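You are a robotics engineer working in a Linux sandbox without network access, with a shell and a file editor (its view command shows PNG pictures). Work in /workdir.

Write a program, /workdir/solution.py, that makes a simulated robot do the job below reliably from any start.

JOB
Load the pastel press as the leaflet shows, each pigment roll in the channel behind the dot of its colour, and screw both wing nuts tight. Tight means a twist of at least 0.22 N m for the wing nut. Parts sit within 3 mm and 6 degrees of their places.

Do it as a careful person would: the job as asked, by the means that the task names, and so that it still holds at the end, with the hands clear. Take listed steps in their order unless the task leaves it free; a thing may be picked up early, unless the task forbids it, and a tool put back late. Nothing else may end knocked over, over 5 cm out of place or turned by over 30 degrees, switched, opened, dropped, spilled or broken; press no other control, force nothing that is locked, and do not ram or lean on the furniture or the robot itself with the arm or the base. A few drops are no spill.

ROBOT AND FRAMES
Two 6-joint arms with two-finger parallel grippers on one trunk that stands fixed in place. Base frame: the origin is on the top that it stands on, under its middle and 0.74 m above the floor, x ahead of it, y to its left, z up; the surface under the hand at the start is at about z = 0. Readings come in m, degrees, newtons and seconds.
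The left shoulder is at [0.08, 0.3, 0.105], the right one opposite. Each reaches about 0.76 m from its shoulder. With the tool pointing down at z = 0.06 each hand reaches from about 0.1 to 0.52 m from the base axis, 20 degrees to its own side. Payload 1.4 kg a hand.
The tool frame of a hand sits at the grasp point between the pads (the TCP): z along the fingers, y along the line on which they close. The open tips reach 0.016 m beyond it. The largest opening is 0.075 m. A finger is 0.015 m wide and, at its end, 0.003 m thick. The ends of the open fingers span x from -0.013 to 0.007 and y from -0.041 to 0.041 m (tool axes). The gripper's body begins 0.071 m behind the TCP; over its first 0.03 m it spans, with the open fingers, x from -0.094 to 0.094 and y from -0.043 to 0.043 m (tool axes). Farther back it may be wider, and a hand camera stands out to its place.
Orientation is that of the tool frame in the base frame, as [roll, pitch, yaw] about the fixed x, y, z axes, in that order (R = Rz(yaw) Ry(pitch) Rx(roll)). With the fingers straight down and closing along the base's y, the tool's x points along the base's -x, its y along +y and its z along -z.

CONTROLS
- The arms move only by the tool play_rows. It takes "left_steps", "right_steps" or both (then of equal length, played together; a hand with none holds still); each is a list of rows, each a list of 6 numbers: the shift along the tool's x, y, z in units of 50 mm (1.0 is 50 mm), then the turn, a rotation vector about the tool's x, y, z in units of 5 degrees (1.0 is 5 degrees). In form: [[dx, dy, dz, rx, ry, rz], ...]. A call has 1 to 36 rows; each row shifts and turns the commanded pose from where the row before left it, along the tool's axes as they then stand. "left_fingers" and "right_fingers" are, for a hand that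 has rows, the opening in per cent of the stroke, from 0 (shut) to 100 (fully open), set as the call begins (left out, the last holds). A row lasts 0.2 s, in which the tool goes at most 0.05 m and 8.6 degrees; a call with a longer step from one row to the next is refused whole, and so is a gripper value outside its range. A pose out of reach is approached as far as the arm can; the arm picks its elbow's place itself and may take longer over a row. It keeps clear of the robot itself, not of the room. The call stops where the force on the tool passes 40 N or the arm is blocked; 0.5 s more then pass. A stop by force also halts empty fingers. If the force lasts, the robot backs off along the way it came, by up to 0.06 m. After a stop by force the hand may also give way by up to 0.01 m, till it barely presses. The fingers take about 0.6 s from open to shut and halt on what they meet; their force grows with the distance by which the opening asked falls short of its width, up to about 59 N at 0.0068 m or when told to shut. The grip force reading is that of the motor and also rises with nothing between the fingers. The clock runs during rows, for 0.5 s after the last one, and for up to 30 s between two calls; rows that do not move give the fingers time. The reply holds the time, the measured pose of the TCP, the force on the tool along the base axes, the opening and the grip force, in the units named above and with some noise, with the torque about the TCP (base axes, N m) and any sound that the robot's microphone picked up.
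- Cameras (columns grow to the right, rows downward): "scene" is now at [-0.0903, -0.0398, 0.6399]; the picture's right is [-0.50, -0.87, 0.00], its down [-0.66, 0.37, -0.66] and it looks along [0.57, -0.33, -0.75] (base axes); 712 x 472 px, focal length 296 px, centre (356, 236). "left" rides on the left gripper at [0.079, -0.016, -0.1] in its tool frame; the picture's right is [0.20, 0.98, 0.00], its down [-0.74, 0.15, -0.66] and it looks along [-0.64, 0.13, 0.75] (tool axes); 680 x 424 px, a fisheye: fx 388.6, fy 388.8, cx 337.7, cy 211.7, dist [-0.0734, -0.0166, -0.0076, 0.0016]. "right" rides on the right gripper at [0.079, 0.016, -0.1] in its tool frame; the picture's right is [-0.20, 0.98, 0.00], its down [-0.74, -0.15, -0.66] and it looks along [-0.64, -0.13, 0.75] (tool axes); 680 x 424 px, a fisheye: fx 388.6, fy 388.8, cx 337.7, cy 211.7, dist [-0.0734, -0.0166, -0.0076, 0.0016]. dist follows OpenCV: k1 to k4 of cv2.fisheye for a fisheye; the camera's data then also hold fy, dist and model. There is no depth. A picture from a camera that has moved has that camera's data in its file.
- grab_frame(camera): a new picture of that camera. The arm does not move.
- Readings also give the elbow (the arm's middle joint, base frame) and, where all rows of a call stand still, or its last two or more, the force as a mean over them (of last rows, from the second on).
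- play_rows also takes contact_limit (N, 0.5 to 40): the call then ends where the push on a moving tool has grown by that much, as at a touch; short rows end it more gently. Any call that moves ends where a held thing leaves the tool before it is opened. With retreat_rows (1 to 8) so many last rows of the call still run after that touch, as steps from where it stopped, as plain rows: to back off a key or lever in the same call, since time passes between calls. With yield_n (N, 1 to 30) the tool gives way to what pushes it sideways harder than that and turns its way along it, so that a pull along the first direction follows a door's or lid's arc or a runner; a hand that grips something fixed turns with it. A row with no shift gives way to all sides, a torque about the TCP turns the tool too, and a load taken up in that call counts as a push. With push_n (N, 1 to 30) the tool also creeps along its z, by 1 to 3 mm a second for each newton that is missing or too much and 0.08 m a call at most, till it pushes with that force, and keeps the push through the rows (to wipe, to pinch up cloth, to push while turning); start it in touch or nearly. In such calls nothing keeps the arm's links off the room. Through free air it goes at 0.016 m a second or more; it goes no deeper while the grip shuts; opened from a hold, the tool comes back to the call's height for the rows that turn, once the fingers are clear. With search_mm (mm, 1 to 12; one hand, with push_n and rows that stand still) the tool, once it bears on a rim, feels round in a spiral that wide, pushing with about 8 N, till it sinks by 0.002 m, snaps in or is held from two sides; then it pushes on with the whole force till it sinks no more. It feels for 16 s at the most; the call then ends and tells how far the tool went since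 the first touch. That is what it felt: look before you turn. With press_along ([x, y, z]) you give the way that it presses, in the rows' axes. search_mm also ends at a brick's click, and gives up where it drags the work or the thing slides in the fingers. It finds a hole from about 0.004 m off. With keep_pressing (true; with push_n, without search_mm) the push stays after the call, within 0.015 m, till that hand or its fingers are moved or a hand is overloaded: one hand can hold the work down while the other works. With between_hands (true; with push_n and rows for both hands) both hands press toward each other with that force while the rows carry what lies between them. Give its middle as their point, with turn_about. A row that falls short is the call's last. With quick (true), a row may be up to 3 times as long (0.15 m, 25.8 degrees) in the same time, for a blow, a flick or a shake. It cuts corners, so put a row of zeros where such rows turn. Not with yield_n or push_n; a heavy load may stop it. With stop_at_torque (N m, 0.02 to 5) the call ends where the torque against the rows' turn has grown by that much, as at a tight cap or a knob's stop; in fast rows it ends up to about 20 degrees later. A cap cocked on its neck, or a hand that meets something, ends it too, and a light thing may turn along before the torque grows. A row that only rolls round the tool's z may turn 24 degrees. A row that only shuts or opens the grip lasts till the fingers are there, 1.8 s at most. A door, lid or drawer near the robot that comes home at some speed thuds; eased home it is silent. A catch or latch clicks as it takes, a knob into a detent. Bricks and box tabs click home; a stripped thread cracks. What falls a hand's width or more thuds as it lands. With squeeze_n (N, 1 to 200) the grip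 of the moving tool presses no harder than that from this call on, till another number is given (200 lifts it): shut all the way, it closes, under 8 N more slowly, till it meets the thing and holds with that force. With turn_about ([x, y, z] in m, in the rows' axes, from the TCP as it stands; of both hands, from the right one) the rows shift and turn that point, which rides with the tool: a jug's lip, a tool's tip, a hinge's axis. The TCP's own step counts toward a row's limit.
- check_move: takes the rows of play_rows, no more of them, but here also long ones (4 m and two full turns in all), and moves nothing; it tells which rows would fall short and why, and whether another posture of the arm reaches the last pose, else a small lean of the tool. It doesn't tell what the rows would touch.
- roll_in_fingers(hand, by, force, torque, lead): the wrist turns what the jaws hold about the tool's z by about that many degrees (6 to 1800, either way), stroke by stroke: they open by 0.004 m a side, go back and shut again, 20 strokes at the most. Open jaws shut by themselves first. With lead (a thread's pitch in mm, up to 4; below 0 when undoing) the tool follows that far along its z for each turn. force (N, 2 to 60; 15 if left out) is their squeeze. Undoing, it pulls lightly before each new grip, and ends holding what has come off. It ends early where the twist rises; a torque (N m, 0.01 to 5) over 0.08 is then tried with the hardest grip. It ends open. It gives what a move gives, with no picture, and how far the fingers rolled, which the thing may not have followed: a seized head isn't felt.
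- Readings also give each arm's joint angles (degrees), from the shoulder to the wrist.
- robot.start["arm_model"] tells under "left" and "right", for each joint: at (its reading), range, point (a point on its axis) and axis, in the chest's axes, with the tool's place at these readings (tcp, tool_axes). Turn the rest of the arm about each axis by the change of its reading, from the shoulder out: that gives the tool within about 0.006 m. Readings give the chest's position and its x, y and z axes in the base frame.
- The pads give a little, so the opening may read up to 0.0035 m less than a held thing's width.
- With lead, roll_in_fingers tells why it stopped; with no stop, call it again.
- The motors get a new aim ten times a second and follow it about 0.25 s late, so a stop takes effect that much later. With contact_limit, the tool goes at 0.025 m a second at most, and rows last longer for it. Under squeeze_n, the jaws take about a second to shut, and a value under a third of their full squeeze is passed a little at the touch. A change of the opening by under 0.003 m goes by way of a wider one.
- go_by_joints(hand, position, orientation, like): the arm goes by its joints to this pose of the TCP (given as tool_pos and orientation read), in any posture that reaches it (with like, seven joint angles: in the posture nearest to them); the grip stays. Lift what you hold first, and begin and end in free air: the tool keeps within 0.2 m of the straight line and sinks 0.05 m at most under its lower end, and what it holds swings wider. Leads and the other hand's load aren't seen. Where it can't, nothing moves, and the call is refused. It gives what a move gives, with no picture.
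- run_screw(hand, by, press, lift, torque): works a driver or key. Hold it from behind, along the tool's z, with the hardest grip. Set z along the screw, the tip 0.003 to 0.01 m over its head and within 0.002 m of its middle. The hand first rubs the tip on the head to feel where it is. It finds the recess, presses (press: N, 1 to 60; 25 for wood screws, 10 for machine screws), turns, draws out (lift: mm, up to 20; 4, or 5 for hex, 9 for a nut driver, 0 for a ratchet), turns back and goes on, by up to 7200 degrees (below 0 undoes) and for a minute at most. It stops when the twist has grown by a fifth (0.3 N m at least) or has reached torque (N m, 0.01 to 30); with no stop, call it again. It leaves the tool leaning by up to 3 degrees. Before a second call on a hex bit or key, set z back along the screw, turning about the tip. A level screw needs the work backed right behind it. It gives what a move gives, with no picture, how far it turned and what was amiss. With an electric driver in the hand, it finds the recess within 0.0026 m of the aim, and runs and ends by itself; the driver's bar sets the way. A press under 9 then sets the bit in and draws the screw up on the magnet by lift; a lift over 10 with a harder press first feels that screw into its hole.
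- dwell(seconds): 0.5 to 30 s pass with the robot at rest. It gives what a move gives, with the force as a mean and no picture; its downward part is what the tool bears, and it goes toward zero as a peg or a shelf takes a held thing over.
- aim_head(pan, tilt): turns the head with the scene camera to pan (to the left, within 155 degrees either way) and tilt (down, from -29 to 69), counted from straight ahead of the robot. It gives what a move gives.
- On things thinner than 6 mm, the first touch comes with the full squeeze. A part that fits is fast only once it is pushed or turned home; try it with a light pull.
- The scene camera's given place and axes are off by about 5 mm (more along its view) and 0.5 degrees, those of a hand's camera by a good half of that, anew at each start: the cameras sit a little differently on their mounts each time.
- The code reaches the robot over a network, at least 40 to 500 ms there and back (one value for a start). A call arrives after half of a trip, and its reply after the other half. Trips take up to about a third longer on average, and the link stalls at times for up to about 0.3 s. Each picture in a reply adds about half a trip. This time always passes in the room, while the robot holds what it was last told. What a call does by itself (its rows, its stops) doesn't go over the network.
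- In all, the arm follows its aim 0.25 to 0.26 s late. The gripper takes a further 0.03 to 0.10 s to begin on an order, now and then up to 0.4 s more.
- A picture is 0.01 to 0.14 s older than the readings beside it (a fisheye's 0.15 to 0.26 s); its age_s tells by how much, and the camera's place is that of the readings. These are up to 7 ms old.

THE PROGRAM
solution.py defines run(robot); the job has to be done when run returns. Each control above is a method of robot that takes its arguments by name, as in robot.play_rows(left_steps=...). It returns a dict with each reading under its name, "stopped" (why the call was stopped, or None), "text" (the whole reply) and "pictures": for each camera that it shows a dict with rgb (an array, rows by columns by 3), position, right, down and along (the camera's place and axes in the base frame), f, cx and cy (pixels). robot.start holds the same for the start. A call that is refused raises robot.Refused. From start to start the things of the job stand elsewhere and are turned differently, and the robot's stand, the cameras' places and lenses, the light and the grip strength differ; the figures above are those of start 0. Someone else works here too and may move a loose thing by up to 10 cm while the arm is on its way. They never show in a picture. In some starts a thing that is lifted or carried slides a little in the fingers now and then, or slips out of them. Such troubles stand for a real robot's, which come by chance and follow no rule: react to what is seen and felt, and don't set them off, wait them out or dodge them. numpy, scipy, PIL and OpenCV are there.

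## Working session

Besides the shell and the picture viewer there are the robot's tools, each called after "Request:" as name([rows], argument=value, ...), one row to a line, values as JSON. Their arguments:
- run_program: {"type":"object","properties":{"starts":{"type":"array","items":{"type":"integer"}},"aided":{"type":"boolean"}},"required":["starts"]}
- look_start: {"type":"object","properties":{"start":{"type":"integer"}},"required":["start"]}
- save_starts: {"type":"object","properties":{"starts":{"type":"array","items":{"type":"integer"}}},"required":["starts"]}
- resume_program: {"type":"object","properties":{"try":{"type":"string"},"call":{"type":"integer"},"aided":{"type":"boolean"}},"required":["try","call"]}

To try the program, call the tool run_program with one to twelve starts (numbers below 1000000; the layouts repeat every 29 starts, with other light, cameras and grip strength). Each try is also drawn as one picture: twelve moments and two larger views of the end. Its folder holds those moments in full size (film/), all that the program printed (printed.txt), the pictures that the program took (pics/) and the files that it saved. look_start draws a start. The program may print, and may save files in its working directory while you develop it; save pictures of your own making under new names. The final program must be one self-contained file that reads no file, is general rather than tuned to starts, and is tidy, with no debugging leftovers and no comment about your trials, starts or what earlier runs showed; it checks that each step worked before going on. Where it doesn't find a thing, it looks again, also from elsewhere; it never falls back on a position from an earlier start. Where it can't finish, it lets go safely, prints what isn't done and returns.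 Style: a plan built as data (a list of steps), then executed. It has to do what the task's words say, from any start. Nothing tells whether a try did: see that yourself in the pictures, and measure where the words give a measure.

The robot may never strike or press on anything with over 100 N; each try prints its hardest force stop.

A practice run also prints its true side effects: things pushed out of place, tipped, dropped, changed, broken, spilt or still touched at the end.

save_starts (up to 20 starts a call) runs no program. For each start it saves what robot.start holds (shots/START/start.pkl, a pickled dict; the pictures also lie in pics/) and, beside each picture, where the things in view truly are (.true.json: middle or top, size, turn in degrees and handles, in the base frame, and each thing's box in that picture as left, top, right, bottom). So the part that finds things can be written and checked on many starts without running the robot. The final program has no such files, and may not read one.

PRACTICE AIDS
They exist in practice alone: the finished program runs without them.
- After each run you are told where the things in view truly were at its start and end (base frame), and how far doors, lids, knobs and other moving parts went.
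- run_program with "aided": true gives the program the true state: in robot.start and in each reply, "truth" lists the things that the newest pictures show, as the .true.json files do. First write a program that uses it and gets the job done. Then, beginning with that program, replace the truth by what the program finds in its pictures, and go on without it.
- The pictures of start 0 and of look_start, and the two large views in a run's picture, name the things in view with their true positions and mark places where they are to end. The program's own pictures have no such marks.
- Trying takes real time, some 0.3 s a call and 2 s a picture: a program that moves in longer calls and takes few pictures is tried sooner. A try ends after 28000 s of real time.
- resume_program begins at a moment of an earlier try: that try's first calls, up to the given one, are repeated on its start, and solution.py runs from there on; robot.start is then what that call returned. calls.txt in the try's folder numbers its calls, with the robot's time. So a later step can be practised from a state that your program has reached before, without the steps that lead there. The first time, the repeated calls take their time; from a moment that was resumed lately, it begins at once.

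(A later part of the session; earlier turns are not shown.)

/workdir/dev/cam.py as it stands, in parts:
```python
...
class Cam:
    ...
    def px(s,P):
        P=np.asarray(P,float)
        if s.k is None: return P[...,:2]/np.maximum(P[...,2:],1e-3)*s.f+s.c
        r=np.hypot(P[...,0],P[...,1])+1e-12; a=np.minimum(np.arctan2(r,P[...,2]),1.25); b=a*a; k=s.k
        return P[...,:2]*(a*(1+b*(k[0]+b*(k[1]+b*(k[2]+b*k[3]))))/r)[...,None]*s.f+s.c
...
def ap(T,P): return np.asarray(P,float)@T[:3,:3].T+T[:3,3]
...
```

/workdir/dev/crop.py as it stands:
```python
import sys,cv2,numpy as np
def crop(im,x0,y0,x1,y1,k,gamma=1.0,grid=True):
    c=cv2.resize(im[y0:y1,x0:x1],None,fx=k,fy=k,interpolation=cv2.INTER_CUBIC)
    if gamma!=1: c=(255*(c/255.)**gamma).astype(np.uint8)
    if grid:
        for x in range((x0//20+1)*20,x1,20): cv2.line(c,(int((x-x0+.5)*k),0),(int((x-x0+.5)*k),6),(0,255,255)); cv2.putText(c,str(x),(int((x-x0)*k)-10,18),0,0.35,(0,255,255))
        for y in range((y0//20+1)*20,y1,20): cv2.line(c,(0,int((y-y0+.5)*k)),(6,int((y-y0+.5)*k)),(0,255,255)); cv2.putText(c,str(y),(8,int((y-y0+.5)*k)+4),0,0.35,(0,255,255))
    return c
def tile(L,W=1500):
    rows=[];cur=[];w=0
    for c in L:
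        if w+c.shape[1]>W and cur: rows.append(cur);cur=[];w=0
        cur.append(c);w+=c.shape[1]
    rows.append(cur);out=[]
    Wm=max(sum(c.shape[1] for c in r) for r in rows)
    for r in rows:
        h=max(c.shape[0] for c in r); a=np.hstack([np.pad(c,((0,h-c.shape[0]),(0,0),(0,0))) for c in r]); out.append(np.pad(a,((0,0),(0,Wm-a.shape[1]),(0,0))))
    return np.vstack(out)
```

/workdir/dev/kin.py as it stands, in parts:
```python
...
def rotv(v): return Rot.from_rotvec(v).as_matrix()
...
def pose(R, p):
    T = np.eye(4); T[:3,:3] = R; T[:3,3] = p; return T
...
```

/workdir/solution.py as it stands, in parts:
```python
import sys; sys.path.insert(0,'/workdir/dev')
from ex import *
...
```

View /workdir/v/a.png

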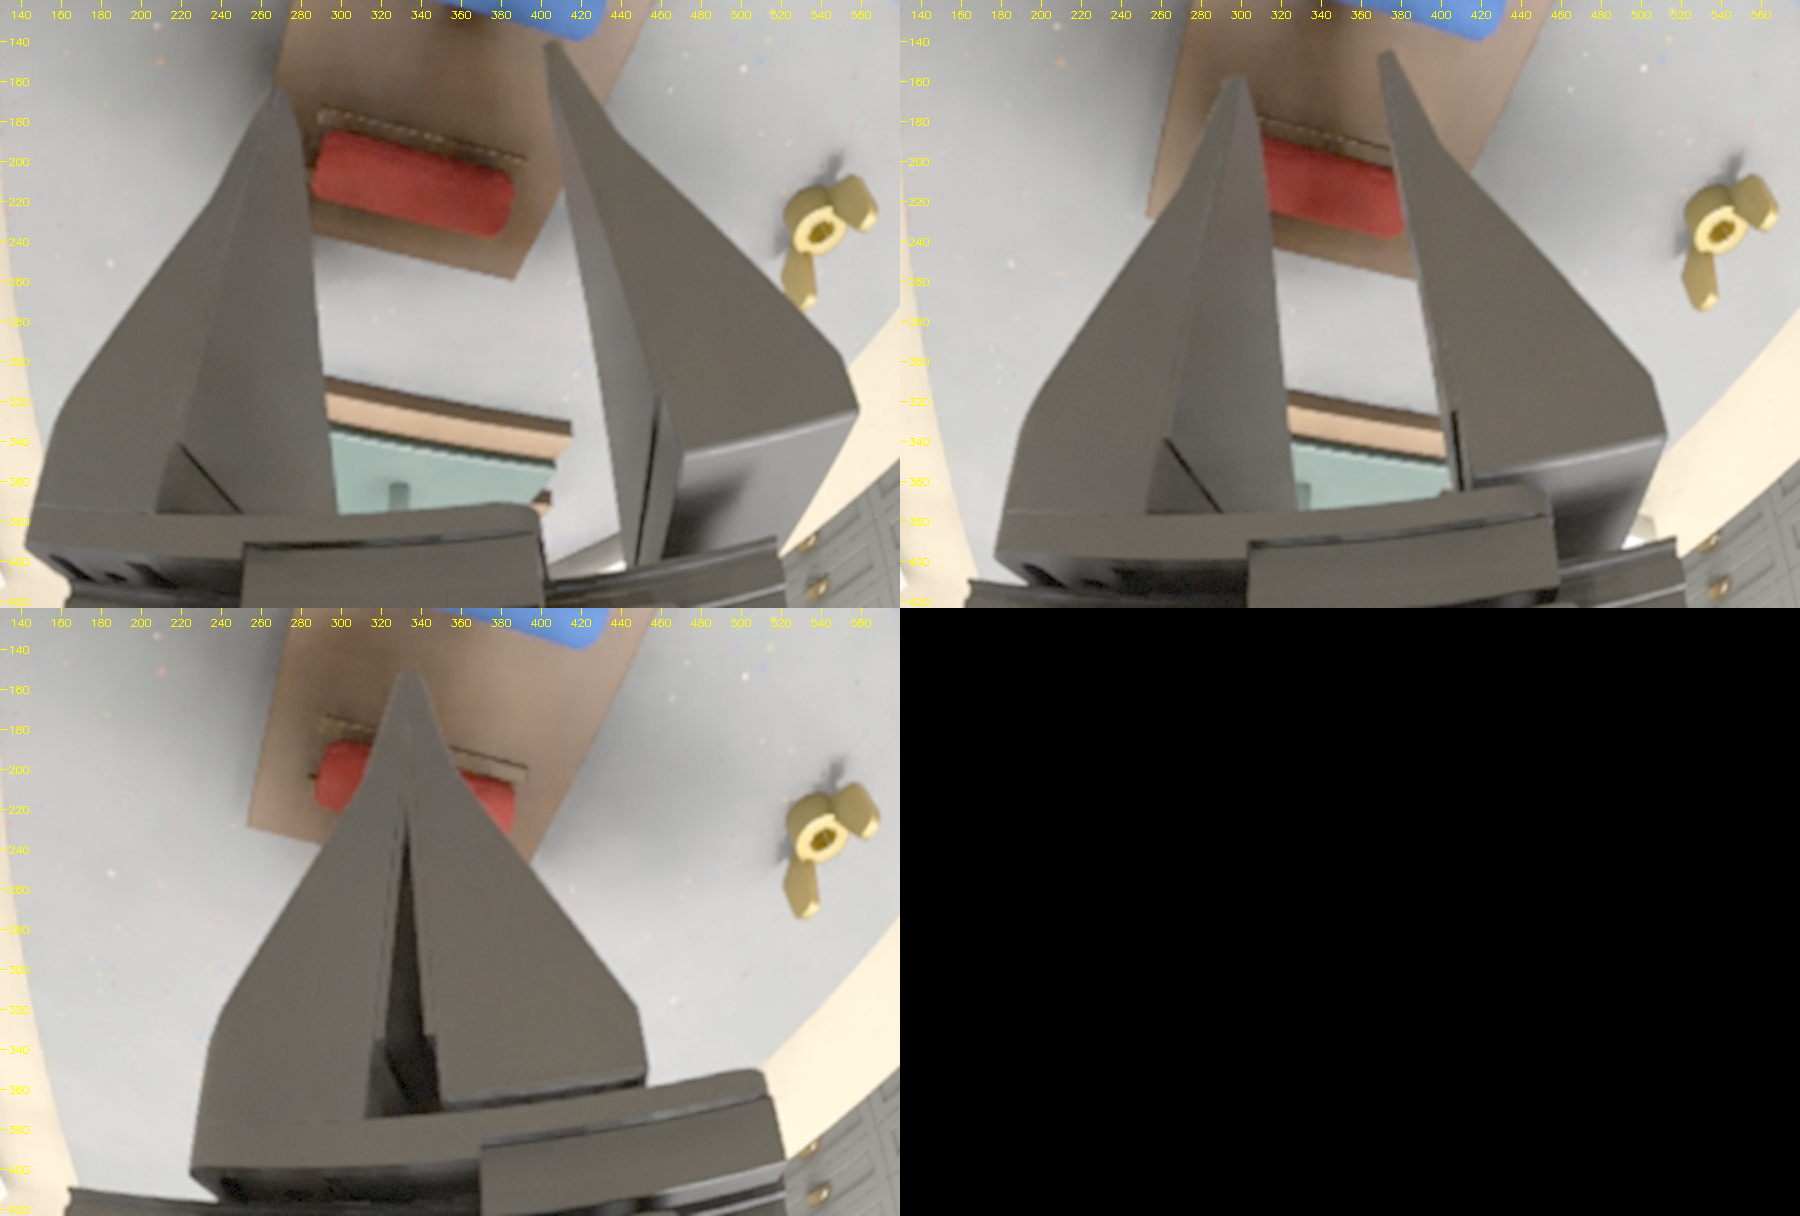

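```bash
cd /workdir; cat > dev/fing2.py <<'E'
import sys; sys.path.insert(0,'dev')
from edge import *
from crop import *
from scipy.optimize import least_squares
np.set_printoptions(suppress=True,linewidth=200,precision=1)
D=pickle.load(open(f'runs/006_start7/ex_right.pkl','rb')); c=Cam(D['pics'][0])
R=Rot.from_matrix([[-0.2028, -0.7383, -0.6433], [0.9792, -0.1529, -0.1332], [0.0, -0.6569, 0.754]]).as_matrix()
O={44.8:((2,130,120,0,0),dict(Ato=(271,89),Ati=(286,89),Aki=(302,138),Ako=(213,197),Ash=(62,412),Bti=(545,46),Bto=(560,44),Bko=(617,133),Bsh=(838,350),Bco=(859,411),Bit=(683,456))),
23:((2,130,120,900,0),dict(Ato=(1228,77),Ati=(1244,76),Ako=(1180,188),Ash=(1024,418),Bti=(1378,55),Bto=(1392,51),Bko=(1440,145),Bsh=(1650,375),Bco=(1667,434),Bit=(1471,476))),
0:((2,130,120,0,608),dict(Ato=(397,674),Bto=(421,673),Ako=(365,787),Bko=(458,780),Ash=(220,1012),Bsh=(638,1005),Bco=(648,1073),Bit=(440,1105))),
74.9:((2.7,60,110,0,0),dict(Ato=(447,172),Ati=(466,170),Aki=(492,232),Ako=(360,315),Ash=(170,570),Bti=(1040,70),Bki=(1043,125),Bto=(1060,68),Bko=(1155,185),Bsh=(1462,462),Bco=(1491,535),Bit=(1299,599)))}
N=['to','ti','ki','ko','sh','co','it']
def f(x):
    V=dict(zip(N,x[:21].reshape(-1,3))); M=pose(R@rotv(np.radians(x[22:25])),np.array([74.6,x[21],-98.])/1e3); r=list(x[22:25]/.3)
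    for w,(o,ob) in O.items():
        for k,uv in ob.items():
            p=V[k[1:]]+[0,w/2,0]; p=p*[1,-1 if k[0]=='A' else 1,1]
            r+=list(c.px(ap(inv(M),p/1e3))-((np.array(uv)-o[3:])/o[0]-.5+o[1:3]))
    return np.array(r)
s=least_squares(f,np.r_[[5,3,14]*7,16,0,0,0],loss='soft_l1'); print(dict(zip(N,s.x[:21].reshape(-1,3))),s.x[21:],s.fun.std())
V=s.x[:21].reshape(-1,3);M=pose(R@rotv(np.radians(s.x[22:25])),np.array([74.6,s.x[21],-98.])/1e3)
# back edge of the pad: line through ki, seen in all openings
B=[(74.9,-1,(543,722)),(74.9,1,(1137,770)),(44.8,-1,(337,514)),(44.8,1,(624,568)),(23,-1,(1292,512))]
def g(x):
    r=[]
    for i,(w,sg,uv) in enumerate(B):
        o=O[w][0]; p=V[2]+x[2+i]*np.array([x[0],x[1],-1]); p=(p+[0,w/2,0])*[1,sg,1]
        r+=list(c.px(ap(inv(M),p/1e3))-((np.array(uv)-o[3:])/o[0]-.5+o[1:3]))
    return r
t=least_squares(g,[-.4,0,60,60,60,60,60]); print(t.x[:2]*100,t.x[2:],t.fun)
E
python3 dev/fing2.py
```

```text
{'to': array([8.3, 2. , 9.5]), 'ti': array([ 7.4, -0.3, 10.6]), 'ki': array([-1.6, -1. ,  8.5]), 'ko': array([  8.3,   6.7, -16.5]), 'sh': array([  3.2,  25. , -53.1]), 'co': array([  8.5,  23.9, -65. ]), 'it': array([  9.7,   4.3, -65.9])} [15.3 -0.1 -0.2 -0.3] 3.2270330289680826
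[-92.9   6.1] [49.3 61.3 49.4 61.6 49.5] [-1.1  0.2  1.8 -0.1  0.5 -0.1  0.4 -0.   3.  -0.3]
```

```bash
cd /workdir; cat >> dev/fing2.py <<'E'
i=3
for w,(o,ob) in O.items():
    print(w,{k:s.fun[i+2*j:i+2*j+2].round(1).tolist() for j,k in enumerate(ob)}); i+=2*len(ob)
E
python3 dev/fing2.py
```

```text
{'to': array([8.3, 2. , 9.5]), 'ti': array([ 7.4, -0.3, 10.6]), 'ki': array([-1.6, -1. ,  8.5]), 'ko': array([  8.3,   6.7, -16.5]), 'sh': array([  3.2,  25. , -53.1]), 'co': array([  8.5,  23.9, -65. ]), 'it': array([  9.7,   4.3, -65.9])} [15.3 -0.1 -0.2 -0.3] 3.2270330289680826
[-92.9   6.1] [49.3 61.3 49.4 61.6 49.5] [-1.1  0.2  1.8 -0.1  0.5 -0.1  0.4 -0.   3.  -0.3]
44.8 {'Ato': [-0.6, 0.8], 'Ati': [-0.6, -0.0], 'Aki': [0.2, -0.6], 'Ako': [0.2, 0.4], 'Ash': [-0.8, 10.0], 'Bti': [-0.6, -0.5], 'Bto': [-1.1, -1.2], 'Bko': [0.6, 1.2], 'Bsh': [-6.2, -0.7], 'Bco': [-0.5, 0.4], 'Bit': [-0.7, 0.7]}
23 {'Ato': [1.5, 1.0], 'Ati': [1.1, 0.7], 'Ako': [1.3, -0.5], 'Ash': [1.3, 7.4], 'Bti': [0.2, -0.0], 'Bto': [-0.1, 0.3], 'Bko': [-0.1, 1.1], 'Bsh': [-5.0, -3.5], 'Bco': [-2.1, 1.5], 'Bit': [-2.2, 0.4]}
0 {'Ato': [0.7, 0.5], 'Bto': [0.6, -1.0], 'Ako': [-2.0, -2.2], 'Bko': [-0.9, -6.0], 'Ash': [-6.7, 13.7], 'Bsh': [1.5, -5.0], 'Bco': [1.0, -2.3], 'Bit': [1.6, -2.9]}
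74.9 {'Ato': [-0.2, -0.4], 'Ati': [0.1, -0.6], 'Aki': [-0.2, -0.6], 'Ako': [0.2, -0.8], 'Ash': [-1.1, 13.4], 'Bti': [0.9, 0.3], 'Bki': [0.3, 6.1], 'Bto': [0.7, -0.5], 'Bko': [2.7, 1.6], 'Bsh': [-7.9, -0.6], 'Bco': [1.3, -0.3], 'Bit': [1.6, 0.0]}
```

```bash
mkdir -p /workdir/src; cd /workdir; cat > src/00_head.py <<'E'
"""Load the pastel press: lower mould, three pigment rolls, upper mould, two wing nuts.

The arm's readings are some millimetres and degrees off, so the working hand first calibrates
itself against the press with its own camera, and every part is placed by what that camera sees.
Lengths are in metres and angles in radians unless a name or a comment says otherwise.
"""
from dataclasses import dataclass

import cv2
import numpy as np
from scipy.optimize import least_squares

MM = 0.001
DEG = np.pi / 180
UP = np.array([0.0, 0.0, 1.0])


class Trouble(Exception):
    """A step did not work."""


# ------------------------------------------------------------------------------------ geometry

def rotation(vector):
    return cv2.Rodrigues(np.asarray(vector, float))[0]


def rotation_vector(R):
    w = np.array([R[2, 1] - R[1, 2], R[0, 2] - R[2, 0], R[1, 0] - R[0, 1]]) / 2
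    sine = np.linalg.norm(w)
    angle = np.arctan2(sine, (np.trace(R) - 1) / 2)
    if angle > 3.1:
        return cv2.Rodrigues(R)[0].ravel()
    return w * (angle / sine if sine > 1e-9 else 1.0)


def about_x(angle):
    c, s = np.cos(angle), np.sin(angle)
    return np.array([[1, 0, 0], [0, c, -s], [0, s, c]])


def about_y(angle):
    c, s = np.cos(angle), np.sin(angle)
    return np.array([[c, 0, s], [0, 1, 0], [-s, 0, c]])


def about_z(angle):
    c, s = np.cos(angle), np.sin(angle)
    return np.array([[c, -s, 0], [s, c, 0], [0, 0, 1]])


def pose(R=None, p=(0, 0, 0)):
    T = np.eye(4)
    if R is not None:
        T[:3, :3] = R
    T[:3, 3] = p
    return T


def flat_pose(x, y, yaw, z=0.0):
    return pose(about_z(yaw), (x, y, z))


def shift(x=0.0, y=0.0, z=0.0):
    return pose(None, (x, y, z))


def inverse(T):
    return pose(T[:3, :3].T, -T[:3, :3].T @ T[:3, 3])


def apply(T, points):
    return np.asarray(points, float) @ T[:3, :3].T + T[:3, 3]


def twist(six):
    """The pose of a shift (first three numbers) and a rotation vector (last three)."""
    return pose(rotation(six[3:]), six[:3])


def untwist(T):
    return np.concatenate([T[:3, 3], rotation_vector(T[:3, :3])])


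def between(A, B, part):
    return A @ twist(untwist(inverse(A) @ B) * part)


def raised(T, height):
    return shift(z=height) @ T


def squared_up(M):
    u, _, vt = np.linalg.svd(np.asarray(M, float))
    return u @ vt


def unit(v):
    v = np.asarray(v, float)
    return v / (np.linalg.norm(v, axis=-1, keepdims=True) + 1e-12)


def cross(a, b):
    return np.array([a[1] * b[2] - a[2] * b[1], a[2] * b[0] - a[0] * b[2], a[0] * b[1] - a[1] * b[0]])


def wrap(angle, period=2 * np.pi):
    return (angle + period / 2) % period - period / 2


def yaw_of(T):
    return np.arctan2(T[1, 0], T[0, 0])


def tilt_of(T):
    return np.arccos(np.clip(T[2, 2], -1, 1))


def spread(shifts_mm, turns_deg):
    """The covariance of a pose with these standard deviations along and about its axes."""
    return np.diag(np.concatenate([np.multiply(shifts_mm, MM), np.multiply(turns_deg, DEG)]) ** 2)


def pointing(heading, lean=0.0, roll=0.0):
    """Tool axes: fingers down but leaning towards `heading`, then rolled about themselves."""
    return about_z(heading) @ about_y(-lean) @ np.diag([-1.0, 1.0, -1.0]) @ about_z(roll)


E
cat > src/10_arm.py <<'E'
# ---------------------------------------------------------------------------------- kinematics

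class Arm:
    """The six joints of one arm, from the robot's own model of it."""

    JOINTS = [0, 1, 3, 4, 5, 6]
    MARGIN = np.array([3, 3, 8, 3, 6, 3]) * DEG

    def __init__(self, start, side):
        model, chest = start["arm_model"][side], np.array(start["chest position"])
        self.rest = np.array(model["at"])[self.JOINTS] * DEG
        self.low, self.high = np.array(model["range"])[self.JOINTS].T * DEG
        self.points = np.array(model["point"])[self.JOINTS] + chest
        self.axes = unit(np.array(model["axis"])[self.JOINTS])
        self.rest_tool = pose(squared_up(np.array(model["tool_axes"]).T), model["tcp"] + chest)
        self.skews = [np.cross(np.eye(3), axis) for axis in self.axes]
        self.foot = self.points[0, :2]

        p, a = self.points, self.axes
        wrist = p[5] + a[5] * (a[5] @ (p[4] - p[5]))
        self.wrist = apply(inverse(self.rest_tool), wrist)
        _, heading, out, side_axis, ahead, below = self._wrist_axes(self.rest_tool)
        self.shoulder = np.array([(p[1] - p[0]) @ out, p[1, 2]])
        self.upper_arm = np.linalg.norm(np.cross(p[2] - p[1], side_axis))
        self.forearm = np.linalg.norm(np.cross(p[3] - p[2], side_axis))
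        self.wrist_link = np.array([(wrist - p[3]) @ ahead, (wrist - p[3]) @ below])
        own_axes = [UP, side_axis, side_axis, side_axis, ahead, self.rest_tool[:3, 2]]
        self.signs = np.sign([axis @ own for axis, own in zip(a, own_axes)])
        self.rest_angles = self._angles(self.rest_tool)[0]

    def _wrist_axes(self, tool):
        wrist = apply(tool, self.wrist)
        heading = np.arctan2(wrist[1] - self.foot[1], wrist[0] - self.foot[0])
        out = np.array([np.cos(heading), np.sin(heading), 0.0])
        side_axis = np.array([-out[1], out[0], 0.0])
        ahead = unit(cross(tool[:3, 2], side_axis))
        return wrist, heading, out, side_axis, ahead, cross(side_axis, ahead)

    def _angles(self, tool):
        wrist, heading, out, _, ahead, below = self._wrist_axes(tool)
        end = wrist - self.wrist_link[0] * ahead - self.wrist_link[1] * below
        r, z = (end[:2] - self.foot) @ out[:2] - self.shoulder[0], end[2] - self.shoulder[1]
        a, b, span = self.upper_arm, self.forearm, np.hypot(r, z)
        elbow = np.arccos(np.clip((span ** 2 - a * a - b * b) / (2 * a * b), -1, 1))
        shoulder = np.arctan2(-z, r) - np.arctan2(b * np.sin(elbow), a + b * np.cos(elbow))
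        pitch = np.arctan2(-ahead[2], ahead @ out)
        back, along = -tool[:3, 0], tool[:3, 2]
        sway = np.arctan2(cross(below, along) @ ahead, below @ along)
        roll = np.arctan2(cross(ahead, back) @ along, ahead @ back)
        angles = np.array([heading, shoulder, elbow, pitch - shoulder - elbow, sway, roll])
        return angles, max(0.0, span - a - b)

    def solve(self, tool):
        """The joint angles for a tool pose, and by how much the arm is too short for it."""
        angles, short = self._angles(tool)
        return self.rest + self.signs * wrap(angles - self.rest_angles), short

    def chain(self, q):
        """The tool pose at these joint angles, and each joint's place and axis."""
        R, t, places, axes = np.eye(3), np.zeros(3), [], []
        for point, axis, K, turn in zip(self.points, self.axes, self.skews, q - self.rest):
            places.append(R @ point + t)
            axes.append(R @ axis)
            step = np.eye(3) + np.sin(turn) * K + (1 - np.cos(turn)) * K @ K
            t = t + R @ (point - step @ point)
            R = R @ step
        return pose(R, t) @ self.rest_tool, np.array(places), np.array(axes)

    def tool(self, q):
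        return self.chain(q)[0]

    def weight_torques(self, q):
        """Roughly what each joint bears of the arm's own weight, in N m."""
        tool, p, axes = self.chain(q)
        masses = [(1, 1.4, (p[1] + p[2]) / 2), (2, 1.0, (p[2] + p[3]) / 2), (3, 0.4, p[4]),
                  (5, 0.9, apply(tool, (-0.04, 0, -0.11)))]
        torques = np.zeros(6)
        for last, mass, centre in masses:
            lever = centre - p[:last + 1]
            torques[:last + 1] -= 9.81 * mass * (axes[:last + 1, 0] * lever[:, 1] - axes[:last + 1, 1] * lever[:, 0])
        return torques

    def room(self, q):
        """How far the joints are from their usable ends; below zero when one is beyond."""
        return float(np.min(np.minimum(q - self.low, self.high - q) - self.MARGIN))


E
cat > src/20_view.py <<'E'
# -------------------------------------------------------------------------------------- vision

class View:
    """One picture with its lens, the camera's pose and a mask of what the robot hides."""

    def __init__(self, picture):
        self.rgb = np.asarray(picture["rgb"])
        self.height, self.width = self.rgb.shape[:2]
        axes = np.array([picture["right"], picture["down"], picture["along"]]).T
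        self.read_pose = pose(squared_up(axes), picture["position"])
        self.pose = self.read_pose
        self.focal = np.array([picture["f"], picture.get("fy", picture["f"])])
        self.centre = np.array([picture["cx"], picture["cy"]])
        self.lens = picture.get("dist")
        self.hidden = np.zeros((self.height, self.width), bool)
        self.blocks = []
        red, green, blue = np.moveaxis(self.rgb.astype(np.float32), 2, 0)
        self.channels = np.dstack([red + green + blue, 4 * (red - green), 1.5 * (red + green) - 3 * blue])

    def _bent(self, angle):
        square, k = angle * angle, self.lens
        return angle * (1 + square * (k[0] + square * (k[1] + square * (k[2] + square * k[3]))))

    def pixels(self, points):
        """Where points, given in the camera's axes, show in the picture."""
        p = np.asarray(points, float)
        if self.lens is None:
            return p[..., :2] / np.maximum(p[..., 2:], 1e-3) * self.focal + self.centre
        radius = np.hypot(p[..., 0], p[..., 1]) + 1e-12
        angle = np.minimum(np.arctan2(radius, p[..., 2]), 1.25)
        return p[..., :2] * (self._bent(angle) / radius)[..., None] * self.focal + self.centre

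    def project(self, points):
        return self.pixels(apply(inverse(self.pose), points))

    def rays(self, pixels):
        """The directions of pixels, in the camera's axes."""
        m = (np.asarray(pixels, float) - self.centre) / self.focal
        if self.lens is None:
            return unit(np.concatenate([m, np.ones_like(m[..., :1])], -1))
        radius, table = np.linalg.norm(m, axis=-1) + 1e-12, np.linspace(0, 1.25, 400)
        angle = np.interp(radius, self._bent(table), table)
        return np.concatenate([m * (np.sin(angle) / radius)[..., None], np.cos(angle)[..., None]], -1)

    def on_plane(self, pixels, height):
        ray = self.rays(pixels) @ self.pose[:3, :3].T
        return self.pose[:3, 3] + ray * (height - self.pose[2, 3]) / np.minimum(ray[..., 2:], -1e-3)

    def shows(self, pixels, border=3):
        u, v = pixels[..., 0], pixels[..., 1]
        inside = (u > border) & (u < self.width - 1 - border) & (v > border) & (v < self.height - 1 - border)
        rows = np.clip(np.rint(v), 0, self.height - 1).astype(int)
        columns = np.clip(np.rint(u), 0, self.width - 1).astype(int)
        return inside & ~self.hidden[rows, columns]

    def sample(self, pixels, image=None, smooth=cv2.INTER_LINEAR):
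        image = self.channels if image is None else image
        grid = np.asarray(pixels, np.float32).reshape(len(pixels), -1, 2)
        found = cv2.remap(image, grid, None, smooth, borderMode=cv2.BORDER_REPLICATE)
        return found.reshape(pixels.shape[:-1] + image.shape[2:])

    def nearest_edges(self, pixels, normals, reach, signs):
        """For each pixel, the offset along its normal of the best edge near it, and its contrast."""
        steps = np.arange(-reach - 1.5, reach + 1.51, 0.5)
        tangents = normals[:, ::-1] * (1, -1)
        grid = (pixels[:, None, None] + steps[:, None, None] * normals[:, None, None]
                + np.array([-1.0, 0.0, 1.0])[:, None] * tangents[:, None, None])
        profile = self.sample(grid, smooth=cv2.INTER_CUBIC).mean(2)
        profile /= (profile[..., 0].mean(1) + 30)[:, None, None]
        slope, steps = (profile[:, 4:] - profile[:, :-4]) / 2, steps[2:-2]
        signed = np.maximum(np.einsum("nsc,nc->ns", slope, signs), 0)
        size = np.where(signs.any(1)[:, None], signed, np.linalg.norm(slope, axis=2))
        peaks = (size[:, 1:-1] > size[:, :-2]) & (size[:, 1:-1] >= size[:, 2:])
        merit = np.sqrt(size[:, 1:-1]) * peaks * np.exp(-2 * (steps[1:-1] / reach) ** 2)
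        n, k = np.arange(len(pixels)), merit.argmax(1) + 1
        before, top, after = size[n, k - 1], size[n, k], size[n, k + 1]
        nudge = np.clip((before - after) / np.minimum(before - 2 * top + after, -1e-9), -1, 1)
        return steps[k] + nudge / 4, top * (merit.max(1) > 0)


class Outline:
    """Points on the edges of a thing, in mm and in its own axes, as seen from one place.

    `inside` gives the colour change expected on stepping across an edge to its left as seen from
    the camera, in the view's three channels; without it any change will do.
    """

    def __init__(self):
        self.parts = []

    def add(self, points, tangents, keep=True, inside=(0, 0, 0)):
        points = np.asarray(points, float)
        rows = np.hstack([points * MM, np.broadcast_to(unit(tangents), points.shape),
                          np.broadcast_to(unit(inside), points.shape)])
        self.parts.append(rows[np.broadcast_to(keep, len(points))])

    def line(self, a, b, step=4.0, **options):
        a, b = np.array(a, float), np.array(b, float)
        count = max(1, round(np.linalg.norm(b - a) / step))
        self.add(a + (np.arange(count) + 0.5)[:, None] / count * (b - a), b - a, **options)

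    def arc(self, centre, radius, count=16, middle=0.0, span=2 * np.pi, **options):
        angle = middle + ((np.arange(count) + 0.5) / count - 0.5) * span
        c, s, zero = np.cos(angle), np.sin(angle), np.zeros(count)
        self.add(np.add(centre, radius * np.stack([c, s, zero], 1)), np.stack([-s, c, zero], 1), **options)

    def column(self, eye, x, y, radius, bottom, top, step=3.0, **options):
        """The two sides of an upright cylinder; returns the direction from it to the eye."""
        facing = np.arctan2(eye[1] - y, eye[0] - x)
        distance = np.hypot(eye[0] - x, eye[1] - y)
        if distance > 3 * radius:
            for way in (1, -1):
                angle = facing + way * np.arccos(radius / distance)
                foot = (x + radius * np.cos(angle), y + radius * np.sin(angle))
                ends = [(*foot, bottom), (*foot, top)][::way]
                self.line(*ends, step, **options)
        return facing

    def rim(self, eye, x0, x1, y0, y1, z, step=4.0, which="all", sides=(0, 1, 2, 3), **options):
        """A level rectangle: all sides, those that face the eye ("near") or the others ("far")."""
        corners = [(x0, y0, z), (x1, y0, z), (x1, y1, z), (x0, y1, z)]
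        near = [eye[1] < y0, eye[0] > x1, eye[1] > y1, eye[0] < x0]
        for i in sides:
            if which == "all" or near[i] == (which == "near"):
                self.line(corners[i], corners[(i + 1) % 4], step, **options)

    def behind(self, eye, low, high):
        """Drop the points so far that a box hides."""
        rows = self.rows()
        self.parts = [rows[~box_hides(eye * MM, rows[:, :3], np.multiply(low, MM), np.multiply(high, MM))]]

    def rows(self):
        return np.vstack(self.parts) if self.parts else np.zeros((0, 9))


def box_hides(eye, points, low, high):
    ray = points - eye
    ray = np.where(np.abs(ray) < 1e-9, 1e-9, ray)
    a, b = (low - eye) / ray, (high - eye) / ray
    enters, leaves = np.minimum(a, b).max(1), np.maximum(a, b).min(1)
    return (enters < leaves) & (leaves > 0) & (enters < 1 - 0.5 * MM / np.linalg.norm(ray, axis=1))


def seen_edges(view, shape, place):
    """The points of a shape at `place` that the view shows: points, pixels, normals, signs."""
    relative = inverse(view.pose) @ place
    rows = shape(inverse(relative)[:3, 3] / MM).rows()
    points = rows[:, :3]
    in_camera = apply(relative, points)
    pixels = view.pixels(in_camera)
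    keep = (in_camera[:, 2] > 0.02) & view.shows(pixels)
    for frame, low, high in view.blocks:
        into = inverse(frame)
        keep &= ~box_hides(apply(into, view.pose[:3, 3]), apply(into @ place, points), low, high)
    along = unit(view.pixels(apply(relative, points + 0.2 * MM * rows[:, 3:6])) - pixels)
    return points[keep], pixels[keep], along[keep, ::-1] * (1, -1), rows[keep, 6:]


@dataclass
class Fit:
    """A pose found in a picture, what the picture says about it, and how well the edges agree."""
    place: np.ndarray
    information: np.ndarray
    share: float = 0.0
    count: int = 0
    score: float = -np.inf


def fit_edges(view, shape, expected, doubt, start=None, reaches=(8, 5, 3, 2, 2)):
    """Move a shape from `start` onto the picture's edges, held near `expected` by the covariance."""
    place = expected if start is None else start
    stiffness = np.linalg.inv(doubt)
    to_camera = inverse(view.pose)
    for reach in reaches:
        points, pixels, normals, signs = seen_edges(view, shape, place)
        if len(points) < 8:
            return Fit(expected, np.zeros((6, 6)))
        offsets, contrast = view.nearest_edges(pixels, normals, reach, signs)
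        targets = pixels + offsets[:, None] * normals
        trust = np.clip((contrast - 0.015) / 0.08, 0, 1)
        for _ in range(3):
            relative = to_camera @ place
            in_camera = apply(relative, points)
            here = view.pixels(in_camera)
            moved = view.pixels(in_camera[:, None] + 1e-5 * relative[:3, :3].T)
            slope = np.einsum("nkc,nc->nk", moved - here[:, None], normals) / 1e-5
            jacobian = np.hstack([slope, np.cross(points, slope)])
            miss = ((here - targets) * normals).sum(1)
            weight = trust / (1 + (miss / (0.25 * reach)) ** 2) / (0.35 * reach) ** 2
            information = jacobian.T @ (jacobian * weight[:, None])
            away = untwist(inverse(expected) @ place)
            pull = jacobian.T @ (weight * miss) + stiffness @ away
            place = place @ twist(-np.linalg.solve(information + stiffness, pull))
    agree = (contrast > 0.025) * np.exp(-(miss / 0.9) ** 2)
    return Fit(place, information, float(agree.mean()), len(points), float(agree.sum() - away @ stiffness @ away / 2))


def search_edges(view, shape, expected, doubt, tries=6, starts=()):
    """The best of several fits, begun at `starts` or at places scattered as the covariance allows."""
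    if not len(starts):
        root = np.linalg.cholesky(doubt)
        scatter = np.random.default_rng(0).normal(size=(tries - 1, 6))
        starts = [expected] + [expected @ twist(root @ draw) for draw in scatter]
    fits = [fit_edges(view, shape, expected, doubt, start, (14, 8, 5, 3, 2)) for start in starts]
    best = max(fits, key=lambda fit: fit.score)
    return fit_edges(view, shape, expected, doubt, best.place, (3, 2, 2))


E
cat > dev/dv.py <<'E'
"""dev helpers"""
import sys,glob,pickle,json,os
sys.path.insert(0,'/workdir/dev')
from crop import crop,tile
def source(): return ''.join(open(f).read() for f in sorted(glob.glob('/workdir/src/*.py')))
exec(compile(source(),'/workdir/dev/_all.py','exec'))
open('/workdir/dev/_all.py','w').write(source())
np.set_printoptions(suppress=True,linewidth=200,precision=2)
def draw(view,items,k=2,margin=15,gamma=.7,full=False,text=None):
    im=cv2.resize((255*(view.rgb[...,::-1]/255.)**gamma).astype(np.uint8),None,fx=k,fy=k,interpolation=cv2.INTER_CUBIC); A=[]
    for (shape,place),col in zip(items,[(255,0,255),(0,255,0),(0,128,255),(255,255,0)]*5):
        _,uv,_,_=seen_edges(view,shape,place); A.append(uv)
        for u in uv: cv2.circle(im,tuple(((u+.5)*k).astype(int)),1,col,-1)
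    uv=np.vstack(A) if A else []
    if not full and len(uv):
        lo=(np.clip(uv.min(0)-margin,0,[view.width,view.height])*k).astype(int); hi=(np.clip(uv.max(0)+margin,0,[view.width,view.height])*k).astype(int)
        im=im[lo[1]:hi[1],lo[0]:hi[0]].copy()
    if text: cv2.putText(im,text,(3,13),0,0.45,(0,255,255),1)
    return im
def start_of(s): return pickle.load(open(f'/workdir/shots/{s}/start.pkl','rb'))
def truth_of(s):
    T={}
    for c in ['scene','left','right']:
        for t in json.load(open(f'/workdir/shots/{s}/pics/000_{c}.true.json'))['things']: T[(t['name'],tuple(t['centre']))]=t
    return list(T.values())
def six(T): u=untwist(T); return np.r_[u[:3]/MM,u[3:]/DEG]
E
python3 - <<'E'
import sys; sys.path.insert(0,'/workdir/dev')
from dv import *
import time
for h in ('left','right'):
    a=Arm(start_of(22),h); print(a.upper_arm,a.forearm,a.wrist_link*1e3,a.wrist*1e3,a.shoulder*1e3,a.signs)
    rng=np.random.default_rng(0); E=[]
    t=time.time()
    for i in range(300):
        q=np.array([0,30,70,50,90,0])*DEG+rng.uniform(-1,1,6)*np.array([60,30,50,35,60,110])*DEG
        q2,s=a.solve(a.tool(q)); E.append(six(inverse(a.tool(q))@a.tool(q2)))
    print(np.abs(E).max(0),time.time()-t)
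E
```

```text
0.2640281044172572 0.25229280481303695 [ 0.   73.96] [ -44.07    0.06 -166.29] [ 20. 105.] [-1.  1.  1.  1.  1. -1.]
[0.03 0.03 0.06 0.   0.   0.01] 0.1551659107208252
0.2639984453926197 0.2521951757799506 [-0.02 73.99] [ -43.98    0.01 -166.35] [ 20.01 105.  ] [ 1.  1.  1.  1. -1.  1.]
[0.01 0.01 0.03 0.   0.   0.  ] 0.13790607452392578
```

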